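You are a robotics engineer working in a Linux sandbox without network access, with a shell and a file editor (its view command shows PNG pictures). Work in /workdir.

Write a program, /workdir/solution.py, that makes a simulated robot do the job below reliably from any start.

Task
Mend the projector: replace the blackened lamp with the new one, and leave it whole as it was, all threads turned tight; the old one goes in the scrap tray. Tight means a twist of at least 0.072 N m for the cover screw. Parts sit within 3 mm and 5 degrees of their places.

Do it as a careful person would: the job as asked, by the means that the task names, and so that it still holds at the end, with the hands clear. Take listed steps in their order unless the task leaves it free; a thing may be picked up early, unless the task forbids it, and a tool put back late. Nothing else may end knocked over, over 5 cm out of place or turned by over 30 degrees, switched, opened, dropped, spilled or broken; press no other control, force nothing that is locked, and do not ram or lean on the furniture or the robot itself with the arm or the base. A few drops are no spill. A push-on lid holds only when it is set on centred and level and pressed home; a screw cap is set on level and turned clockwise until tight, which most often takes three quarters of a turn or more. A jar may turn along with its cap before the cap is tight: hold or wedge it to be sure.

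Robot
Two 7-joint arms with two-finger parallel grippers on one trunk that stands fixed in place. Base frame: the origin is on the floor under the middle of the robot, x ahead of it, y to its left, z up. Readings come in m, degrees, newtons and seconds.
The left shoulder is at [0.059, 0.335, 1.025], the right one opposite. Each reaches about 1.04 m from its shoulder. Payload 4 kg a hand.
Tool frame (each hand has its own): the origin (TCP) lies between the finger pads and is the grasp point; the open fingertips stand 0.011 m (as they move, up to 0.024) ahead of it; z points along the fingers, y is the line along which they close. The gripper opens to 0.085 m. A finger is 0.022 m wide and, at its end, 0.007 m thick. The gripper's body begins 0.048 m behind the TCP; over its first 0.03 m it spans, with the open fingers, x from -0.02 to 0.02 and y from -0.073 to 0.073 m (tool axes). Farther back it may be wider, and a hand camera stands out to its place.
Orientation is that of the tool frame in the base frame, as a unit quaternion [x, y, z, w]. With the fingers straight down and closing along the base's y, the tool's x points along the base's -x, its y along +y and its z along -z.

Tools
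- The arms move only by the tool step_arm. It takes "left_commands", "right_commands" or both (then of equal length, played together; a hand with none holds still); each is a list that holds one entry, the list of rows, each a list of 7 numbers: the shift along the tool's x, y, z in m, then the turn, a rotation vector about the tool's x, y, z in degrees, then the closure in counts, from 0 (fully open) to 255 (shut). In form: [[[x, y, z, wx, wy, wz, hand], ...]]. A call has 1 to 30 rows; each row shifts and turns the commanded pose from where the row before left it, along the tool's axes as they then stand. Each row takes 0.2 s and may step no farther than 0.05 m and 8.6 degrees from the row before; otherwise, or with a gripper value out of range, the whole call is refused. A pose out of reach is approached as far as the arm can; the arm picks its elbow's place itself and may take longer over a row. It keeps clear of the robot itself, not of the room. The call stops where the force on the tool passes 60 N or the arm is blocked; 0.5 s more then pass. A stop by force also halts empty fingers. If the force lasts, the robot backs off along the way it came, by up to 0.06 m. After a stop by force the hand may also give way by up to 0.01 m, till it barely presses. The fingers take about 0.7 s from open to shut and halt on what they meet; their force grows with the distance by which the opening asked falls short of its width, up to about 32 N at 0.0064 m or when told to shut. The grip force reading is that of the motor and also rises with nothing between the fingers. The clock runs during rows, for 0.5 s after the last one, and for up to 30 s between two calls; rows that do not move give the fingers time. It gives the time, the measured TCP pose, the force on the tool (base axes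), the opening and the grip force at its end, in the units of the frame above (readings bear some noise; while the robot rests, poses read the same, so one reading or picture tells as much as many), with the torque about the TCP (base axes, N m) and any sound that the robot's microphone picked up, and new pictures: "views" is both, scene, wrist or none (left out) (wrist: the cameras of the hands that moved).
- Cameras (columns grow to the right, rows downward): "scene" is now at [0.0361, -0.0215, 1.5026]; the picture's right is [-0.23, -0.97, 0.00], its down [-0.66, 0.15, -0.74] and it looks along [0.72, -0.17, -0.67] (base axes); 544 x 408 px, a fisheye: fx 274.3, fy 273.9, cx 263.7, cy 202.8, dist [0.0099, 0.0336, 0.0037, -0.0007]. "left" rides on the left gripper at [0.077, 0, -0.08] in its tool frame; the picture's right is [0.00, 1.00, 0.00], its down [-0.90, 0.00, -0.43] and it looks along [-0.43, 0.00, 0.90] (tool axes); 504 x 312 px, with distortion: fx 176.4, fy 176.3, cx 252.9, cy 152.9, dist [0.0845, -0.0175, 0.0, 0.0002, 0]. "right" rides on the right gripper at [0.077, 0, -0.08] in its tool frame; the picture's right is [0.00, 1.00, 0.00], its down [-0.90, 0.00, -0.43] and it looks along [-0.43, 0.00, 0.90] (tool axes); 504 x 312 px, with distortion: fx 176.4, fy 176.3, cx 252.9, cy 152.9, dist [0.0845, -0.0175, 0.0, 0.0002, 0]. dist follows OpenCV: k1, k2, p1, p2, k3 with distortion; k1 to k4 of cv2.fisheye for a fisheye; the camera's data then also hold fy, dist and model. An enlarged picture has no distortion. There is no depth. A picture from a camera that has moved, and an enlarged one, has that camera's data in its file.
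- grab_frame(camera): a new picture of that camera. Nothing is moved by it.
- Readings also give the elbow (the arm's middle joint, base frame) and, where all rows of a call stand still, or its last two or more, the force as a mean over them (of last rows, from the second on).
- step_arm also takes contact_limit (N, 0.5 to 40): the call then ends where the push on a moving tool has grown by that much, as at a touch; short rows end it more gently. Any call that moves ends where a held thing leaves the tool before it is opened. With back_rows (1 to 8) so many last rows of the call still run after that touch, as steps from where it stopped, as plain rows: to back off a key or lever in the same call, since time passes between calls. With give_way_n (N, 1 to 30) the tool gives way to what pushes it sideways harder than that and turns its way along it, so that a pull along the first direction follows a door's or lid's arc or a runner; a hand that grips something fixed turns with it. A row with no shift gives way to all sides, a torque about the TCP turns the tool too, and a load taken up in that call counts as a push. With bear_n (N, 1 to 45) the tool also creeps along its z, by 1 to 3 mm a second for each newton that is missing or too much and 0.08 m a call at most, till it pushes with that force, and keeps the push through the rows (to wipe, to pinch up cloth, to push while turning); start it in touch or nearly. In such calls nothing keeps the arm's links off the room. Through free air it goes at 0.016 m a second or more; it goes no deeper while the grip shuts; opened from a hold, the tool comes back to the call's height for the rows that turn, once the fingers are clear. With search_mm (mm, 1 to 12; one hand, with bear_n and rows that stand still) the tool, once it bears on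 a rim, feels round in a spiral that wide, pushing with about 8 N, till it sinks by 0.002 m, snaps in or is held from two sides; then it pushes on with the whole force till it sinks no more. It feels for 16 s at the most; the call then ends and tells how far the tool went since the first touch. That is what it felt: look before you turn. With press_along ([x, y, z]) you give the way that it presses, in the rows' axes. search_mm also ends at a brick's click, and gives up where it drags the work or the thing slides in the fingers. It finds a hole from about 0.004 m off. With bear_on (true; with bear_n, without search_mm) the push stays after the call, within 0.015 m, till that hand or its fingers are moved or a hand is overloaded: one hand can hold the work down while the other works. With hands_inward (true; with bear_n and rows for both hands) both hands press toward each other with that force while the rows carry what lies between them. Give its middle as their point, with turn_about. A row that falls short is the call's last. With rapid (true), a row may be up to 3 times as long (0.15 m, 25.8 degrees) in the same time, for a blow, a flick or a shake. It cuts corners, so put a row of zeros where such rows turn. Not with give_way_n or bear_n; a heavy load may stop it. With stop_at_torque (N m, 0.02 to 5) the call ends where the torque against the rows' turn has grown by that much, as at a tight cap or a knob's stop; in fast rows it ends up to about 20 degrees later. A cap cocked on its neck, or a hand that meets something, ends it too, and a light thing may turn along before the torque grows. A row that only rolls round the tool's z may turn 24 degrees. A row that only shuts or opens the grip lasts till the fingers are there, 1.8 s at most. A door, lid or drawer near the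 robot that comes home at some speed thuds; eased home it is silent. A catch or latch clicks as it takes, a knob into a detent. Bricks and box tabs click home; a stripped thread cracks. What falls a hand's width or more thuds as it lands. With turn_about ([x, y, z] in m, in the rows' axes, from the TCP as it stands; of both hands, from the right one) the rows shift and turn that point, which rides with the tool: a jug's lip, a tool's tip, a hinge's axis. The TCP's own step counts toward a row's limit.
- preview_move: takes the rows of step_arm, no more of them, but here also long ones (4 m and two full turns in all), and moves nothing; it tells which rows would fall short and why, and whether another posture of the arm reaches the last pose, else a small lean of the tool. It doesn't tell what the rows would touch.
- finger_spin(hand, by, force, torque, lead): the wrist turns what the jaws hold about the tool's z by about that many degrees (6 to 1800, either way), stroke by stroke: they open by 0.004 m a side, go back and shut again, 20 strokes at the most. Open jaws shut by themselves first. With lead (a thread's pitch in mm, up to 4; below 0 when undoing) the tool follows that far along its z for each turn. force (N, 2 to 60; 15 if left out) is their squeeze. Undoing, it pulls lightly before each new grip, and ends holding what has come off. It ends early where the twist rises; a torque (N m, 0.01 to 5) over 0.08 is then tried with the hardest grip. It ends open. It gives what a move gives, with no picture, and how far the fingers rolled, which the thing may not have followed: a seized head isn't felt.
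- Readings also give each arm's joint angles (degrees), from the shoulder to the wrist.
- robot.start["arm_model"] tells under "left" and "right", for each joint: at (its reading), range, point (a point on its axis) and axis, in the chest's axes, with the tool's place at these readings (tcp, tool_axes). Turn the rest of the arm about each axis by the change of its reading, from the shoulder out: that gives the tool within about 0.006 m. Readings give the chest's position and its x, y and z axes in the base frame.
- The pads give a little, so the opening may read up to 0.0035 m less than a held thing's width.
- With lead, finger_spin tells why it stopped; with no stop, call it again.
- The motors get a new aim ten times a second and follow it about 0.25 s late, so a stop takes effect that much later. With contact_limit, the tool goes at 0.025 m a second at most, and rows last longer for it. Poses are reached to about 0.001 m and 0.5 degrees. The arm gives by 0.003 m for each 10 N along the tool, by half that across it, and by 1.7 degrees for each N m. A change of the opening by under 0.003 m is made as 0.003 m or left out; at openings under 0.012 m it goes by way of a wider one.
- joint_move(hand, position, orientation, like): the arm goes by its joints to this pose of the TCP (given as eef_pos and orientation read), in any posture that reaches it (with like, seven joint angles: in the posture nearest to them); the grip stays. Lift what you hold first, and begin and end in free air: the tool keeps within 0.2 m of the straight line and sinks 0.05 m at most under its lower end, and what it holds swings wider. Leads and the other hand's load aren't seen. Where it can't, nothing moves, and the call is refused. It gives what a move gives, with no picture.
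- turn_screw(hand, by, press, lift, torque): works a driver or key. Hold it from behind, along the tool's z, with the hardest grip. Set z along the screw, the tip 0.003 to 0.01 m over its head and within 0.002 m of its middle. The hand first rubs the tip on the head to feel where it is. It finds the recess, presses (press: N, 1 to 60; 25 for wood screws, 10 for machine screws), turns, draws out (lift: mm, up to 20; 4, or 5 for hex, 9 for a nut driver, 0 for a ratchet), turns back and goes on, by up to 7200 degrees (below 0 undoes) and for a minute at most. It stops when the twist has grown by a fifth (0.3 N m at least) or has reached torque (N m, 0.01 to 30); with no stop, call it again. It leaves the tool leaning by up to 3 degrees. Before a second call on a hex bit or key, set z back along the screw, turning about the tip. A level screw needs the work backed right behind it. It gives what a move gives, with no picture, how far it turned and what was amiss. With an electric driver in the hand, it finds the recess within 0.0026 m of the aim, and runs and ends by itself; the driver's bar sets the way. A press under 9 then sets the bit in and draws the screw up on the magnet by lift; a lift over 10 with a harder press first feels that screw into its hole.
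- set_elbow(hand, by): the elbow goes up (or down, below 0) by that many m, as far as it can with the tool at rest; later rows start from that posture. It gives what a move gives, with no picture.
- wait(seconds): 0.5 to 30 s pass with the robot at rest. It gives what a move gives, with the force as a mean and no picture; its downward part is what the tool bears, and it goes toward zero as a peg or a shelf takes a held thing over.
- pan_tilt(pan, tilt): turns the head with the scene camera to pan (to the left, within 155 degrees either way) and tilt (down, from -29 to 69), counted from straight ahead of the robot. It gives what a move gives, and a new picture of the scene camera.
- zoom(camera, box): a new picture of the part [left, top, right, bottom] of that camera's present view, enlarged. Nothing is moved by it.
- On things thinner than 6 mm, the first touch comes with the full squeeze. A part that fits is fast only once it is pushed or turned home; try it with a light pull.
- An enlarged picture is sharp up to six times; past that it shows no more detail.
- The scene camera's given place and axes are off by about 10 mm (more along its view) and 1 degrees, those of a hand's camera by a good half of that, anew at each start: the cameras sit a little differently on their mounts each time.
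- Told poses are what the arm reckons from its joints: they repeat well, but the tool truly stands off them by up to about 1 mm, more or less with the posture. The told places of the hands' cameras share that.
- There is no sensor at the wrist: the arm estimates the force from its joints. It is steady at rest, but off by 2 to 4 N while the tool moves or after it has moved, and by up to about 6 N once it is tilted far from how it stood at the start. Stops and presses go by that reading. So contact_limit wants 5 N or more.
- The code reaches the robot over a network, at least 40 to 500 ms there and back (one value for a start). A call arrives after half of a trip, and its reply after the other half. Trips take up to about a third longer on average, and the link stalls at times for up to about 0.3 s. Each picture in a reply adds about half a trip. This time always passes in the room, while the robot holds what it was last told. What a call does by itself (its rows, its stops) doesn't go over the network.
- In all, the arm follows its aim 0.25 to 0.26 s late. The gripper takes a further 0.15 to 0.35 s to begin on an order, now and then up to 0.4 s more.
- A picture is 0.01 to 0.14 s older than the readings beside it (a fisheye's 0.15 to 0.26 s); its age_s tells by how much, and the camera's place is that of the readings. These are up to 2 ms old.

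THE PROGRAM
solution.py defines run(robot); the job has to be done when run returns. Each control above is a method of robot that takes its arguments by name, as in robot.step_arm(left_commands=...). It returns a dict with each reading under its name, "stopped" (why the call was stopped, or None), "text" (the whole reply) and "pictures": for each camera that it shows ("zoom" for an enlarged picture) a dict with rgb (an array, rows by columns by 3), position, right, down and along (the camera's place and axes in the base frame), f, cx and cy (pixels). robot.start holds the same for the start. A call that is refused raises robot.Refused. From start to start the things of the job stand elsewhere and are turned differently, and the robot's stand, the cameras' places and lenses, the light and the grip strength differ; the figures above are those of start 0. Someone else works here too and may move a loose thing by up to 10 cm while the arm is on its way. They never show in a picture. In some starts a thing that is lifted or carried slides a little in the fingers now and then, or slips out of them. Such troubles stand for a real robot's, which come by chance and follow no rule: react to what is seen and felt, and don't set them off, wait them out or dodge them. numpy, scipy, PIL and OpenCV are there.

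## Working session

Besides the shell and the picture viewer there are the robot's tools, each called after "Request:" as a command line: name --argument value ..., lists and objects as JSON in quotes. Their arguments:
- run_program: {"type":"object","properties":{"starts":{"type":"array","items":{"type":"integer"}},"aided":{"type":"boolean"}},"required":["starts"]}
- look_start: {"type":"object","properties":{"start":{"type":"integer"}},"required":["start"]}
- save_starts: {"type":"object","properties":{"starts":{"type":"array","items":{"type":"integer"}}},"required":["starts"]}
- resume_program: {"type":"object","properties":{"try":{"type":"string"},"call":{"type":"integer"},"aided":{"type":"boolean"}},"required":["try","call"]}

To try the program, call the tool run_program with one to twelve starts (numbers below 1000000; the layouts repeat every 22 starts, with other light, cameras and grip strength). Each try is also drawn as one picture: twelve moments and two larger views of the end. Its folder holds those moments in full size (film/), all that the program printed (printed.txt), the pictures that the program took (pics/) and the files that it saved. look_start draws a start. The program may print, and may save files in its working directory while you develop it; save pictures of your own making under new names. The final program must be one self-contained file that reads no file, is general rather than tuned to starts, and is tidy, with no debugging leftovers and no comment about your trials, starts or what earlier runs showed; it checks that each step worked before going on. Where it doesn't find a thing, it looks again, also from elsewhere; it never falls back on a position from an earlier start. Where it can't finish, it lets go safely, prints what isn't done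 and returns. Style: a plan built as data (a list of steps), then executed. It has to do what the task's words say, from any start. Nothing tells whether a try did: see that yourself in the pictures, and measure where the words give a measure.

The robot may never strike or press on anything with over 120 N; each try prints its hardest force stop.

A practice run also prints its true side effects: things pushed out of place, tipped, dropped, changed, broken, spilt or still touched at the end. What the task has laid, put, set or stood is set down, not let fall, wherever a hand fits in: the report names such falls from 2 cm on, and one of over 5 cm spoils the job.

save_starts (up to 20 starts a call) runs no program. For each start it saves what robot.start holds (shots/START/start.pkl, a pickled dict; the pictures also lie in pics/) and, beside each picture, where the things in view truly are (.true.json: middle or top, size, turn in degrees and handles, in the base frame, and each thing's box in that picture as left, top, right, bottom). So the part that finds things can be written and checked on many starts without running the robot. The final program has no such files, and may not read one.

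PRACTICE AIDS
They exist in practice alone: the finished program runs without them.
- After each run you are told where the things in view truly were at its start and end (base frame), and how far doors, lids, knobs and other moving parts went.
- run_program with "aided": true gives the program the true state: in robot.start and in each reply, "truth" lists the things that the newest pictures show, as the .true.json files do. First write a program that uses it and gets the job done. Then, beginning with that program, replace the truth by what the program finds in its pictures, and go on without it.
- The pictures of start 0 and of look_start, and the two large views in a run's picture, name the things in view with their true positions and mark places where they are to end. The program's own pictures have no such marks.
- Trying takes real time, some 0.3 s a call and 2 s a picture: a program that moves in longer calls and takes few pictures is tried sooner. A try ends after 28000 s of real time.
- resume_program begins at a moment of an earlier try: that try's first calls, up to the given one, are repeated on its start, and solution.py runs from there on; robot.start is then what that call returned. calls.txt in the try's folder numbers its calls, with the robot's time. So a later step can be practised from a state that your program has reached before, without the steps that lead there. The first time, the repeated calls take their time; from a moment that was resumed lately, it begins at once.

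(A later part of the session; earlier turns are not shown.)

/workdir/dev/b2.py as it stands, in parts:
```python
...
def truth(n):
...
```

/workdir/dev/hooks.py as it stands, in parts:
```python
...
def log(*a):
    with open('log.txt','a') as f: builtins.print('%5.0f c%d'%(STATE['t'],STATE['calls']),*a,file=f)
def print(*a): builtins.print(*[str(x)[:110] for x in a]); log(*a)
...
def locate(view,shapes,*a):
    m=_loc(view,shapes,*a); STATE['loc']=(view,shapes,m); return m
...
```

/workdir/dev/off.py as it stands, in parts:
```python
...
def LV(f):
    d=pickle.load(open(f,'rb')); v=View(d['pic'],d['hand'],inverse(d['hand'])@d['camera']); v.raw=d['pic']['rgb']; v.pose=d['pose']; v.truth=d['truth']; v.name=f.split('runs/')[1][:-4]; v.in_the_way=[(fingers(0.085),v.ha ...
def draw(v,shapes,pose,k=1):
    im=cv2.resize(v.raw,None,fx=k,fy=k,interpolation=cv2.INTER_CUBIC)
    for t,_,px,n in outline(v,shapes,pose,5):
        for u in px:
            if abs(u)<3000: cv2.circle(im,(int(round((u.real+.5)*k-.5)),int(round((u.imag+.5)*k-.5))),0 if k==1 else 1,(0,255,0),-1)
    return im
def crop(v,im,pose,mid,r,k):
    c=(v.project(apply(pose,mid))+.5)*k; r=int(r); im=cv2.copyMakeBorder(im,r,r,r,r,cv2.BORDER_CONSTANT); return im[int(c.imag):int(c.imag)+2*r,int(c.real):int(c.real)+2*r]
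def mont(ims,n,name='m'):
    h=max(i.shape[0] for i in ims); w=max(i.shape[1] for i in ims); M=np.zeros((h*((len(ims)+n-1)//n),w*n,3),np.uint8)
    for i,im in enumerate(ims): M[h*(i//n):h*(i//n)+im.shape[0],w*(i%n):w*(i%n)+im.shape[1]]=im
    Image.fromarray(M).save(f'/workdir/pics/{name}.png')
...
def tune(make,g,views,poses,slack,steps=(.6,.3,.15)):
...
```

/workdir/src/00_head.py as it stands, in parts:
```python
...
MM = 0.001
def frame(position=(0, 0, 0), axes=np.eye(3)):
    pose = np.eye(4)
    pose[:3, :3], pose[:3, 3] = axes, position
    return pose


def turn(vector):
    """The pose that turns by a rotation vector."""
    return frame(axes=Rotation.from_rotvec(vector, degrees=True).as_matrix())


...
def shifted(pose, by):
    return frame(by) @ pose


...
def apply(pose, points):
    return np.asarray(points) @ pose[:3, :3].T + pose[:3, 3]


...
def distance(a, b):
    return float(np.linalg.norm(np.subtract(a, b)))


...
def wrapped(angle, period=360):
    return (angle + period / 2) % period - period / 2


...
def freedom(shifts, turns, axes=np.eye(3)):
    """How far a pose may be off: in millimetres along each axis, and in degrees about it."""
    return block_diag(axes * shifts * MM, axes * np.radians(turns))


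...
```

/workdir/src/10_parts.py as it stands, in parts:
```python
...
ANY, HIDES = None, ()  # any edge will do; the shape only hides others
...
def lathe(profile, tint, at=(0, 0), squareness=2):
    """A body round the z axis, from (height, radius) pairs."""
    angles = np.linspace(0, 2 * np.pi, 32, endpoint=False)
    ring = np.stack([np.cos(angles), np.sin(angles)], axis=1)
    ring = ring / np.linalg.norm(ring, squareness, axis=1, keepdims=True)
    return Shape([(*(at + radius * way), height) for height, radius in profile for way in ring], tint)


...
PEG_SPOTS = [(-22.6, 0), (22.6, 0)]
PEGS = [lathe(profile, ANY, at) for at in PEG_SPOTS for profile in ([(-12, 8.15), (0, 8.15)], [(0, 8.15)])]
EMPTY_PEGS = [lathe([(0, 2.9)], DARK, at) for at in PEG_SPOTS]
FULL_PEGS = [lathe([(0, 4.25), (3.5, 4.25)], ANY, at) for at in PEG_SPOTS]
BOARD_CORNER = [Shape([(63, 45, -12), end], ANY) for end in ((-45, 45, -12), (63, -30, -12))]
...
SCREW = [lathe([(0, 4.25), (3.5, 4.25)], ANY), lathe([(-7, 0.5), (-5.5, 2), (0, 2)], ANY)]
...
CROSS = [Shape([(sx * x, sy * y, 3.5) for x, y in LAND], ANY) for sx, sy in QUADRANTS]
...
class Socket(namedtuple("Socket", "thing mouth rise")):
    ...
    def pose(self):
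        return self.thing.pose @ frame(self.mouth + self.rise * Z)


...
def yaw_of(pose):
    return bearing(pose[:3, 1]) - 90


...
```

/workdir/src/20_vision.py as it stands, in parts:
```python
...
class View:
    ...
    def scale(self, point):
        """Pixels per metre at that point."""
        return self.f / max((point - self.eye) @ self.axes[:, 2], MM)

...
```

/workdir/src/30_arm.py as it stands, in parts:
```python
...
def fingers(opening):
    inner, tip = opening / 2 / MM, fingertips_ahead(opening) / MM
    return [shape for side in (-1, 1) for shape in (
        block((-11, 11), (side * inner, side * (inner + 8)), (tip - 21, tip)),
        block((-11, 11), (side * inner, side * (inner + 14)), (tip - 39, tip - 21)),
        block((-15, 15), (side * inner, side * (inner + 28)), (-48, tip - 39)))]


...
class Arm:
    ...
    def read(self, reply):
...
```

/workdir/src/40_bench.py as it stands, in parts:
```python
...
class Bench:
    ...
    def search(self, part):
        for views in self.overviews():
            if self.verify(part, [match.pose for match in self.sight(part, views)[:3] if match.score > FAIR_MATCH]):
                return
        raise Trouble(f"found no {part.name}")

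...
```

```bash
cd /workdir; cat dev/off.py; cat dev/tour.py | head -60; cat dev/ed.py
```

```text
import sys,glob,pickle,time
for f in sorted(glob.glob('/workdir/src/[0123]*.py')): exec(compile(open(f).read(),f,'exec'))
from PIL import Image
np.set_printoptions(precision=4,suppress=True,linewidth=160)
def LV(f):
    d=pickle.load(open(f,'rb')); v=View(d['pic'],d['hand'],inverse(d['hand'])@d['camera']); v.raw=d['pic']['rgb']; v.pose=d['pose']; v.truth=d['truth']; v.name=f.split('runs/')[1][:-4]; v.in_the_way=[(fingers(0.085),v.hand)]; return v
def draw(v,shapes,pose,k=1):
    im=cv2.resize(v.raw,None,fx=k,fy=k,interpolation=cv2.INTER_CUBIC)
    for t,_,px,n in outline(v,shapes,pose,5):
        for u in px:
            if abs(u)<3000: cv2.circle(im,(int(round((u.real+.5)*k-.5)),int(round((u.imag+.5)*k-.5))),0 if k==1 else 1,(0,255,0),-1)
    return im
def crop(v,im,pose,mid,r,k):
    c=(v.project(apply(pose,mid))+.5)*k; r=int(r); im=cv2.copyMakeBorder(im,r,r,r,r,cv2.BORDER_CONSTANT); return im[int(c.imag):int(c.imag)+2*r,int(c.real):int(c.real)+2*r]
def mont(ims,n,name='m'):
    h=max(i.shape[0] for i in ims); w=max(i.shape[1] for i in ims); M=np.zeros((h*((len(ims)+n-1)//n),w*n,3),np.uint8)
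    for i,im in enumerate(ims): M[h*(i//n):h*(i//n)+im.shape[0],w*(i%n):w*(i%n)+im.shape[1]]=im
    Image.fromarray(M).save(f'/workdir/pics/{name}.png')
def true_lamp(v,name='lamp'):
    t=v.truth.get(name)
    if not t: return None
    t=t[0]
    if t['tilt']<10: return frame(np.array(t['centre'])-.0285*Z)
def tune(make,g,views,poses,slack,steps=(.6,.3,.15)):
    g=np.array(g,float)
    def sc(g,poses):
        t=0
        for v,P in zip(views,poses):
            for tint,_,px,n in outline(v,make(g),P,2):
                ok=v.shows(px,2); s=agreement(pick_up_pixels(v.slope(tint,1.2),px),n,tint)[ok]; t+=np.sqrt(np.maximum(s,0)).mean()*ok.sum()**.5 if ok.any() else 0
        return t
    for st in steps:
        poses=[fit([v],make(g),P,slack).pose for v,P in zip(views,poses)]; b=sc(g,poses)
        for _ in range(3):
          for i in range(len(g)):
            for d in(st,-st):
                h=g.copy(); h[i]+=d; s=sc(h,poses)
                if s>b: b,g=s,h; break
    return g,poses
exec(open('/workdir/dev/off.py').read())
exec(compile(open('/workdir/src/40_bench.py').read(),'b','exec')); exec(compile(open('/workdir/src/50_job.py').read(),'j','exec'))
class Fake:
    start=pickle.load(open('/workdir/shots/0/start.pkl','rb'))
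def load_tour(f):
    T=pickle.load(open(f,'rb'))
    for t in T:
        vs=[]
        for d in t['views']:
            v=View(d['pic'],d['hand'],inverse(d['hand'])@d['camera']); v.raw=d['pic']['rgb']; v.in_the_way=[(fingers(0.085),v.hand)]; vs.append(v)
        t['views']=vs
    truth={}
    for t in T: truth.update(t['truth'])
    return T,truth
def true_proj(truth):
    c=truth['lamp cover'][0]; return frame([*c['centre'][:2],.8072])@turn(c['yaw']*Z)
def load_snap(f):
    import io
    job=Job(Fake); PARTS=['projector','leaflet','tray','driver','new_lamp','old_lamp','shield','cover','pegs']
    class U(pickle.Unpickler):
        def persistent_load(s,n): return Fake if n=='robot' else job.arms[int(n[3])] if n.startswith('arm') else globals()[n] if n.startswith('BY_') else eval('job.'+n,dict(job=job))
    d=U(open(f,'rb')).load(); vars(job).update(d['job']); job.head.mount=d['head']
    for s,v in zip(job.screws,d['screws']): vars(s).update({k:x for k,x in v.items() if k!='hole'})
    for a,v in zip(job.arms,d['arms']): vars(a).update(v)
    for n,v in d['parts'].items(): vars(getattr(job,n)).update(v)
    return job
def sub(f,a,b,n=1):
    f='/workdir/src/'+f; s=open(f).read(); assert s.count(a)>=1,(f,a); assert n==0 or s.count(a)==1,('many',f,a); open(f,'w').write(s.replace(a,b))
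def between(f,a,b,new):
    f='/workdir/src/'+f; s=open(f).read(); i=s.index(a); k=len(s) if b is None else s.index(b,i+1); open(f,'w').write(s[:i]+new+s[k:])
H,P,V,A,B,J,L='00_head.py 10_parts.py 20_vision.py 30_arm.py 40_bench.py 50_job.py 60_plan.py'.split()
```

```bash
cd /workdir; cat > dev/c1.py <<'E'
exec(open('/workdir/dev/off.py').read())
import re
HEAD=SCREW[:1]
rows=[]
for f in sorted(glob.glob('/workdir/runs/053_start*/log.txt')):
    for l in open(f):
        m=re.search(r'head (v\d+) score ([\d.]+) off \[(.*?)\] true',l)
        if not m: continue
        v=LV(f[:-7]+m[1]+'_head.pkl'); off=np.array([float(x) for x in m[3].split()])*MM
        P=frame(v.pose[:3,3]-off); out=[]
        sl=lambda g:freedom((1,1,0),(0,0,4))
        for sh,gs in((HEAD,[P]),(HEAD+CROSS,[P@turn(a*Z) for a in range(0,90,6)])):
            r=locate(v,sh,gs,.003,sl); out.append((r.score,(r.pose-v.pose)[:2,3]*1000))
        rows.append((v.name,float(m[2]),out,P[2,3],distance(v.eye,P[:3,3])))
import collections
for kind,sel in(('peg',lambda r:r[3]<.8),('loose',lambda r:r[3]>.885),('tight',lambda r:.8<r[3]<=.885)):
    R=[r for r in rows if sel(r)]; print(kind,len(R))
    for n,s in(('cross',[r[1] for r in R]),('head',[r[2][0][0] for r in R]),('both',[r[2][1][0] for r in R])): print('  ',n,np.round(np.percentile(s,[0,10,25,50,100]),2))
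    print('   head-cross offset',np.round(np.percentile([np.linalg.norm(r[2][0][1]) for r in R],[50,90,100]),2))
for r in rows:
    if r[1]<.6 or r[2][0][0]<.6: print(r[0],r[1],[(round(a,2),b.round(1)) for a,b in r[2]],'%.3f %.2f'%r[3:])
E
python3 dev/c1.py
```

```text
peg 28
   cross [0.   0.27 0.57 0.69 0.78]
   head [0.8  0.82 0.84 0.87 0.92]
   both [0.57 0.69 0.72 0.75 0.83]
   head-cross offset [0.59 1.67 2.86]
loose 29
   cross [0.32 0.72 0.76 0.78 0.85]
   head [0.7  0.72 0.76 0.82 0.9 ]
   both [0.39 0.68 0.72 0.75 0.81]
   head-cross offset [0.54 0.93 4.25]
tight 81
   cross [0.67 0.83 0.85 0.86 0.88]
   head [0.7  0.77 0.82 0.85 0.93]
   both [0.63 0.68 0.7  0.73 0.8 ]
   head-cross offset [0.61 0.66 0.76]
053_start1/v053_head 0.32 [(0.7, array([-3.4,  2.6])), (0.39, array([-3.5,  2.2]))] 0.887 0.15
053_start10/v067_head 0.55 [(0.84, array([-0.5,  0.3])), (0.71, array([0., 0.]))] 0.759 0.17
053_start10/v105_head 0.58 [(0.89, array([-0.5,  0.3])), (0.57, array([-0.5,  0.3]))] 0.759 0.17
053_start10/v118_head 0.56 [(0.84, array([-0.5,  0.2])), (0.72, array([-0.,  0.]))] 0.759 0.18
053_start12/v048_head 0.51 [(0.79, array([ 0.4, -0. ])), (0.68, array([-0., -0.]))] 0.886 0.15
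053_start12/v059_head 0.44 [(0.85, array([-0.6,  0.4])), (0.72, array([-0.5,  0.4]))] 0.760 0.26
053_start13/v055_head 0.27 [(0.9, array([-1. ,  1.3])), (0.64, array([-0.7,  1.2]))] 0.761 0.24
053_start17/v081_head 0.21 [(0.88, array([2.1, 0.3])), (0.72, array([2.1, 0.3]))] 0.761 0.25
053_start21/v071_head 0.26 [(0.83, array([1.7, 0.3])), (0.67, array([1.9, 0.4]))] 0.761 0.26
053_start6/v066_head 0.0 [(0.82, array([0.1, 2.9])), (0.83, array([0.1, 2.9]))] 0.760 0.33
```

```bash
cd /workdir; cat > dev/c2.py <<'E'
exec(open('/workdir/dev/off.py').read())
fs=['053_start1/v024','053_start2/v054','053_start2/v057','053_start10/v067','053_start13/v055','053_start16/v054','053_start20/v060','053_start1/v053']
ims=[]
for f in fs:
    v=LV('/workdir/runs/'+f+'_head.pkl'); r=locate(v,SCREW[:1],[v.pose],.003,lambda g:freedom((1,1,0),(0,0,4)))
    k=int(round(26/ (v.scale(v.pose[:3,3])*MM)))
    ims.append(crop(v,draw(v,SCREW[:1],r.pose,k),r.pose,.002*Z,180,k))
mont(ims,4)
E
python3 dev/c2.py
```

```text
(no output)
```

View /workdir/pics/m.png

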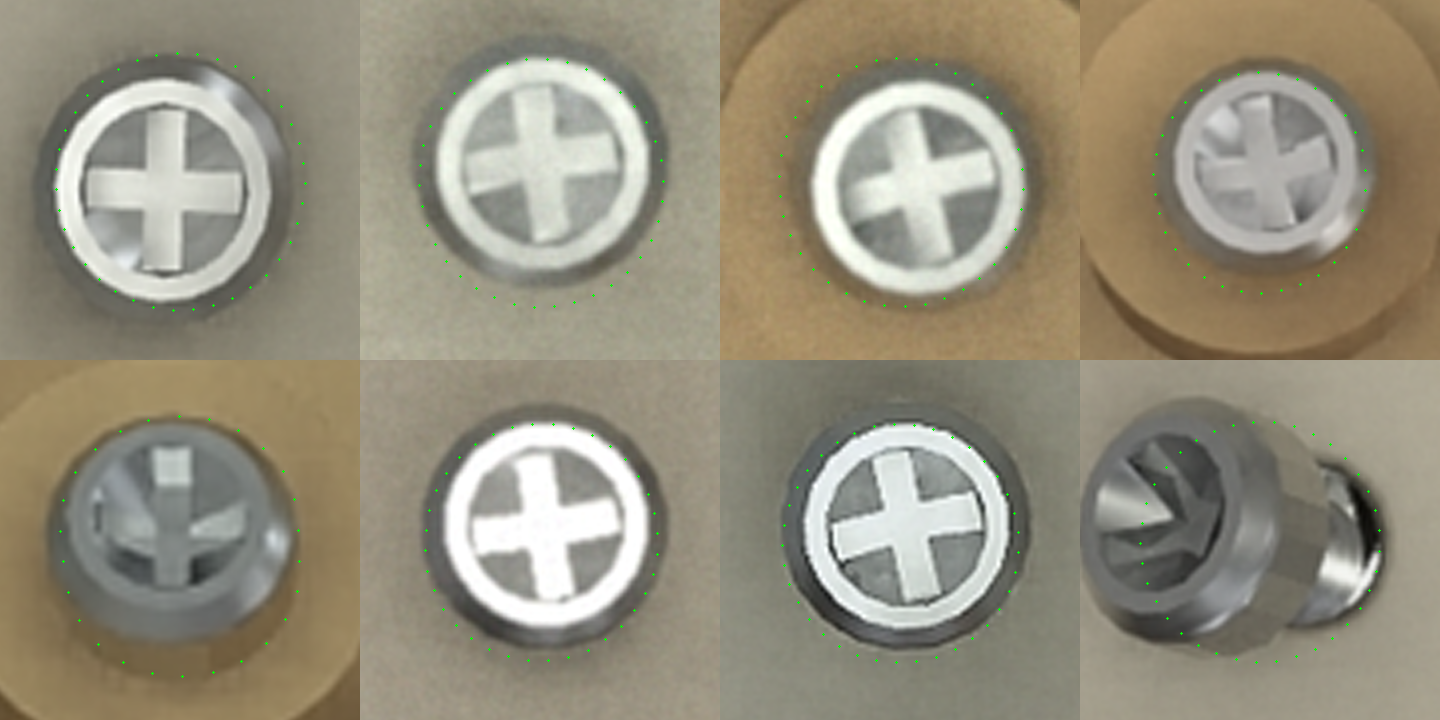

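```bash
cd /workdir; cat > dev/c3.py <<'E'
exec(open('/workdir/dev/off.py').read())
import re
vs=[];Ps=[]
for f in sorted(glob.glob('/workdir/runs/053_start*/log.txt')):
    for l in open(f):
        m=re.search(r'head (v\d+) score ([\d.]+) off \[(.*?)\] true',l)
        if not m or '053_start1/' in f and m[1]=='v053': continue
        v=LV(f[:-7]+m[1]+'_head.pkl'); v.P0=frame(v.pose[:3,3]-np.array([float(x) for x in m[3].split()])*MM); v.cross=float(m[2]); vs.append(v)
mk=lambda g:[lathe([(3.5,g[0])],ANY),lathe([(g[2],g[1]),(3.5,g[0])],ANY)]
sl=freedom((1,1,0),(0,0,0))
T=[v for v in vs if v.pose[2,3]<.8 or v.pose[2,3]>.885][::2]
Ps=[locate(v,mk([3.7,4.45,2.6]),[v.P0],.003,lambda g:sl).pose for v in T]
g,_=tune(mk,[3.7,4.45,2.6],T,Ps,sl,(.3,.15,.07)); print(g)
R=[(v,locate(v,mk(g),[v.P0],.003,lambda g:sl)) for v in vs]
for kind,sel in(('peg',lambda z:z<.8),('loose',lambda z:z>.885),('tight',lambda z:.8<z<=.885)):
    Q=[(v,r) for v,r in R if sel(v.pose[2,3])]; print(kind,np.round(np.percentile([r.score for v,r in Q],[0,10,50,100]),2),np.round(np.percentile([1000*distance(r.pose[:3,3],v.pose[:3,3]) for v,r in Q if v.cross>.6],[50,90,100]),2))
v=LV('/workdir/runs/053_start1/v053_head.pkl'); P=shifted(v.pose,[-.0008,.0007,0]); r=locate(v,mk(g),[P],.003,lambda g:sl); print('leaning',r.score,(r.pose-P)[:3,3]*1000)
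E
python3 dev/c3.py
```

```text
[3.7  4.52 2.84]
peg [0.68 0.75 0.92 0.95] [0.07 0.11 0.14]
loose [0.9  0.92 0.95 0.97] [0.06 0.1  0.13]
tight [0.8  0.86 0.92 0.98] [0.02 0.04 0.09]
leaning 0.5804464150389772 [-2.3622  1.8267  0.    ]
```

```bash
cd /workdir; cat > dev/c4.py <<'E'
exec(open('/workdir/dev/off.py').read())
fs=sorted(glob.glob('/workdir/runs/053_start*/v*_pairofpegs.pkl'))
HT=lambda at:[lathe([(3.5,3.7)],ANY,at),lathe([(2.85,4.5),(3.5,3.7)],ANY,at)]
res=[]
for f in fs:
    v=LV(f); P=v.pose; b=v.truth.get('projector board')
    if not b: continue
    b=b[0]; T=frame([*b['centre'][:2],.76])@turn(b['yaw']*Z)@frame([.0722,.085,0]); ok=distance(T[:3,3],P[:3,3])<.01
    full=[any(distance(t['centre'],apply(T,MM*np.array([*s,0])))<.005 for t in v.truth.get('cover screw',[])) for s in PEG_SPOTS]
    held=any(t['centre'][2]>.775 and t['centre'][2]<.86 for t in v.truth.get('cover screw',[]))
    v.in_the_way=[(fingers(.009 if held else .085),v.hand)]
    tops=sum([HT(s) if u else [e] for u,s,e in zip(full,PEG_SPOTS,EMPTY_PEGS)],[])
    tops0=[a if u else e for u,a,e in zip(full,FULL_PEGS,EMPTY_PEGS)]
    sl=freedom((10,10,0),(0,0,5)); o=[]
    for sh in (PEGS+tops0+BOARD_CORNER,PEGS+tops+BOARD_CORNER,PEGS[::2]+tops+BOARD_CORNER,PEGS[1::2]+tops+BOARD_CORNER,tops+BOARD_CORNER):
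        m=locate(v,sh,[P],.01,lambda g:sl); o.append((m.score,*(m.pose-T)[:2,3]*1000,wrapped(yaw_of(m.pose)-b['yaw'])))
    res.append((v.name,ok,full,np.array(o)))
A=np.array([r[3] for r in res if r[1]]); print(len(A))
for k in range(5): print(k,np.percentile(A[:,k,0],[0,10,50,100]).round(2),A[:,k,1:].mean(0).round(2),A[:,k,1:].std(0).round(2),abs(A[:,k,1:]).max(0).round(1))
for r in res:
    if not r[1]: print(r[0],r[3][:,0].round(2))
E
python3 dev/c4.py
```

```text
87
0 [0.55 0.61 0.71 0.93] [-0.44 -0.56 -0.02] [1.   1.06 0.74] [2.2 2.5 5. ]
1 [0.53 0.61 0.72 0.93] [-0.43 -0.56 -0.  ] [1.01 1.06 0.8 ] [2.1 2.5 5.6]
2 [0.6  0.66 0.74 0.92] [-0.59 -0.23 -0.07] [1.01 1.22 0.37] [2.1 2.9 1.6]
3 [0.58 0.67 0.75 0.97] [-0.57 -0.23 -0.07] [1.01 1.21 0.46] [2.1 2.6 2.4]
4 [0.69 0.78 0.92 0.99] [-0.71 -0.06 -0.07] [1.03 1.14 0.37] [2.1 2.7 2.1]
053_start17/v017_pairofpegs [0.37 0.37 0.47 0.48 0.7 ]
053_start17/v018_pairofpegs [0.3  0.3  0.38 0.42 0.65]
053_start6/v062_pairofpegs [0.44 0.44 0.55 0.58 0.82]
053_start6/v063_pairofpegs [0.3  0.3  0.42 0.43 0.77]
053_start6/v064_pairofpegs [0.33 0.33 0.44 0.53 0.81]
053_start6/v065_pairofpegs [0.3  0.3  0.42 0.45 0.77]
```

```bash
cd /workdir; sed -i 's/for sh in (PEGS+tops0.*$/for sh in (PEGS[::2]+tops*2+BOARD_CORNER,PEGS[::2]+tops*3+BOARD_CORNER,PEGS[1::2]+tops*3+BOARD_CORNER,tops*3+BOARD_CORNER,PEGS[::2]+tops*4+BOARD_CORNER):/' dev/c4.py; python3 dev/c4.py
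```

```text
87
0 [0.58 0.65 0.77 0.93] [-0.53 -0.34 -0.02] [1.   1.16 0.66] [2.2 2.7 4.4]
1 [0.58 0.66 0.81 0.93] [-0.46 -0.51 -0.02] [0.97 1.08 0.75] [2.2 2.7 4.4]
2 [0.59 0.67 0.82 0.98] [-0.44 -0.54 -0.04] [0.95 1.05 0.76] [2.1 2.5 4.4]
3 [0.61 0.69 0.9  0.99] [-0.57 -0.21 -0.06] [0.98 1.17 0.49] [2.1 2.7 2.3]
4 [0.58 0.68 0.83 0.94] [-0.38 -0.58 -0.01] [0.91 1.03 0.8 ] [1.9 2.7 4.4]
053_start17/v017_pairofpegs [0.46 0.45 0.46 0.62 0.45]
053_start17/v018_pairofpegs [0.38 0.38 0.42 0.57 0.38]
053_start6/v062_pairofpegs [0.5  0.46 0.48 0.62 0.43]
053_start6/v063_pairofpegs [0.4  0.38 0.39 0.58 0.37]
053_start6/v064_pairofpegs [0.39 0.36 0.37 0.52 0.33]
053_start6/v065_pairofpegs [0.38 0.34 0.36 0.54 0.31]
```

```bash
cd /workdir; sed -i 's/for sh in (PEGS\[::2\]+tops\*2.*$/E=[e for u,e in zip(full,EMPTY_PEGS) if not u]; B=[HT(s)[1] for u,s in zip(full,PEG_SPOTS) if u]\n    for sh in (PEGS[::2]+E+BOARD_CORNER,PEGS[1::2]+E+BOARD_CORNER,PEGS[::2]+E+B+BOARD_CORNER,PEGS[::2]+tops+BOARD_CORNER,PEGS+E+BOARD_CORNER):/' dev/c4.py; cat >> dev/c4.py <<'E'
L=sorted([r for r in res if r[1]],key=lambda r:r[3][0,0])[:6]; print([(r[0],r[2],r[3][:,0].round(2)) for r in L])
ims=[]
for r in L:
    v=LV('/workdir/runs/'+r[0]+'.pkl'); ims.append(draw(v,PEGS[::2]+BOARD_CORNER,v.pose))
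mont(ims,3)
E
python3 dev/c4.py
```

```text
87
0 [0.59 0.66 0.75 0.92] [-0.63 -0.25 -0.08] [1.02 1.28 0.37] [2.1 3.1 2. ]
1 [0.62 0.66 0.76 0.97] [-0.62 -0.16 -0.11] [1.02 1.22 0.35] [2.2 2.5 1.4]
2 [0.61 0.66 0.75 0.92] [-0.62 -0.17 -0.07] [1.01 1.22 0.36] [2.1 3.1 1.5]
3 [0.6  0.66 0.74 0.92] [-0.59 -0.23 -0.07] [1.01 1.22 0.37] [2.1 2.9 1.6]
4 [0.54 0.59 0.71 0.93] [-0.45 -0.62 -0.01] [1.01 1.21 0.77] [2.2 4.1 5.6]
053_start17/v017_pairofpegs [0.47 0.48 0.47 0.47 0.37]
053_start17/v018_pairofpegs [0.38 0.42 0.38 0.38 0.3 ]
053_start6/v062_pairofpegs [0.55 0.58 0.55 0.55 0.44]
053_start6/v063_pairofpegs [0.42 0.43 0.42 0.42 0.3 ]
053_start6/v064_pairofpegs [0.44 0.53 0.44 0.44 0.33]
053_start6/v065_pairofpegs [0.42 0.45 0.42 0.42 0.3 ]
[('053_start20/v062_pairofpegs', [True, True], array([0.59, 0.62, 0.61, 0.63, 0.56])), ('053_start12/v056_pairofpegs', [True, True], array([0.6 , 0.67, 0.71, 0.74, 0.55])), ('053_start17/v078_pairofpegs', [True, True], array([0.64, 0.68, 0.64, 0.66, 0.56])), ('053_start20/v061_pairofpegs', [True, False], array([0.64, 0.68, 0.66, 0.68, 0.7 ])), ('053_start16/v091_pairofpegs', [True, True], array([0.65, 0.66, 0.68, 0.7 , 0.61])), ('053_start16/v056_pairofpegs', [True, True], array([0.65, 0.65, 0.67, 0.71, 0.57]))]
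```

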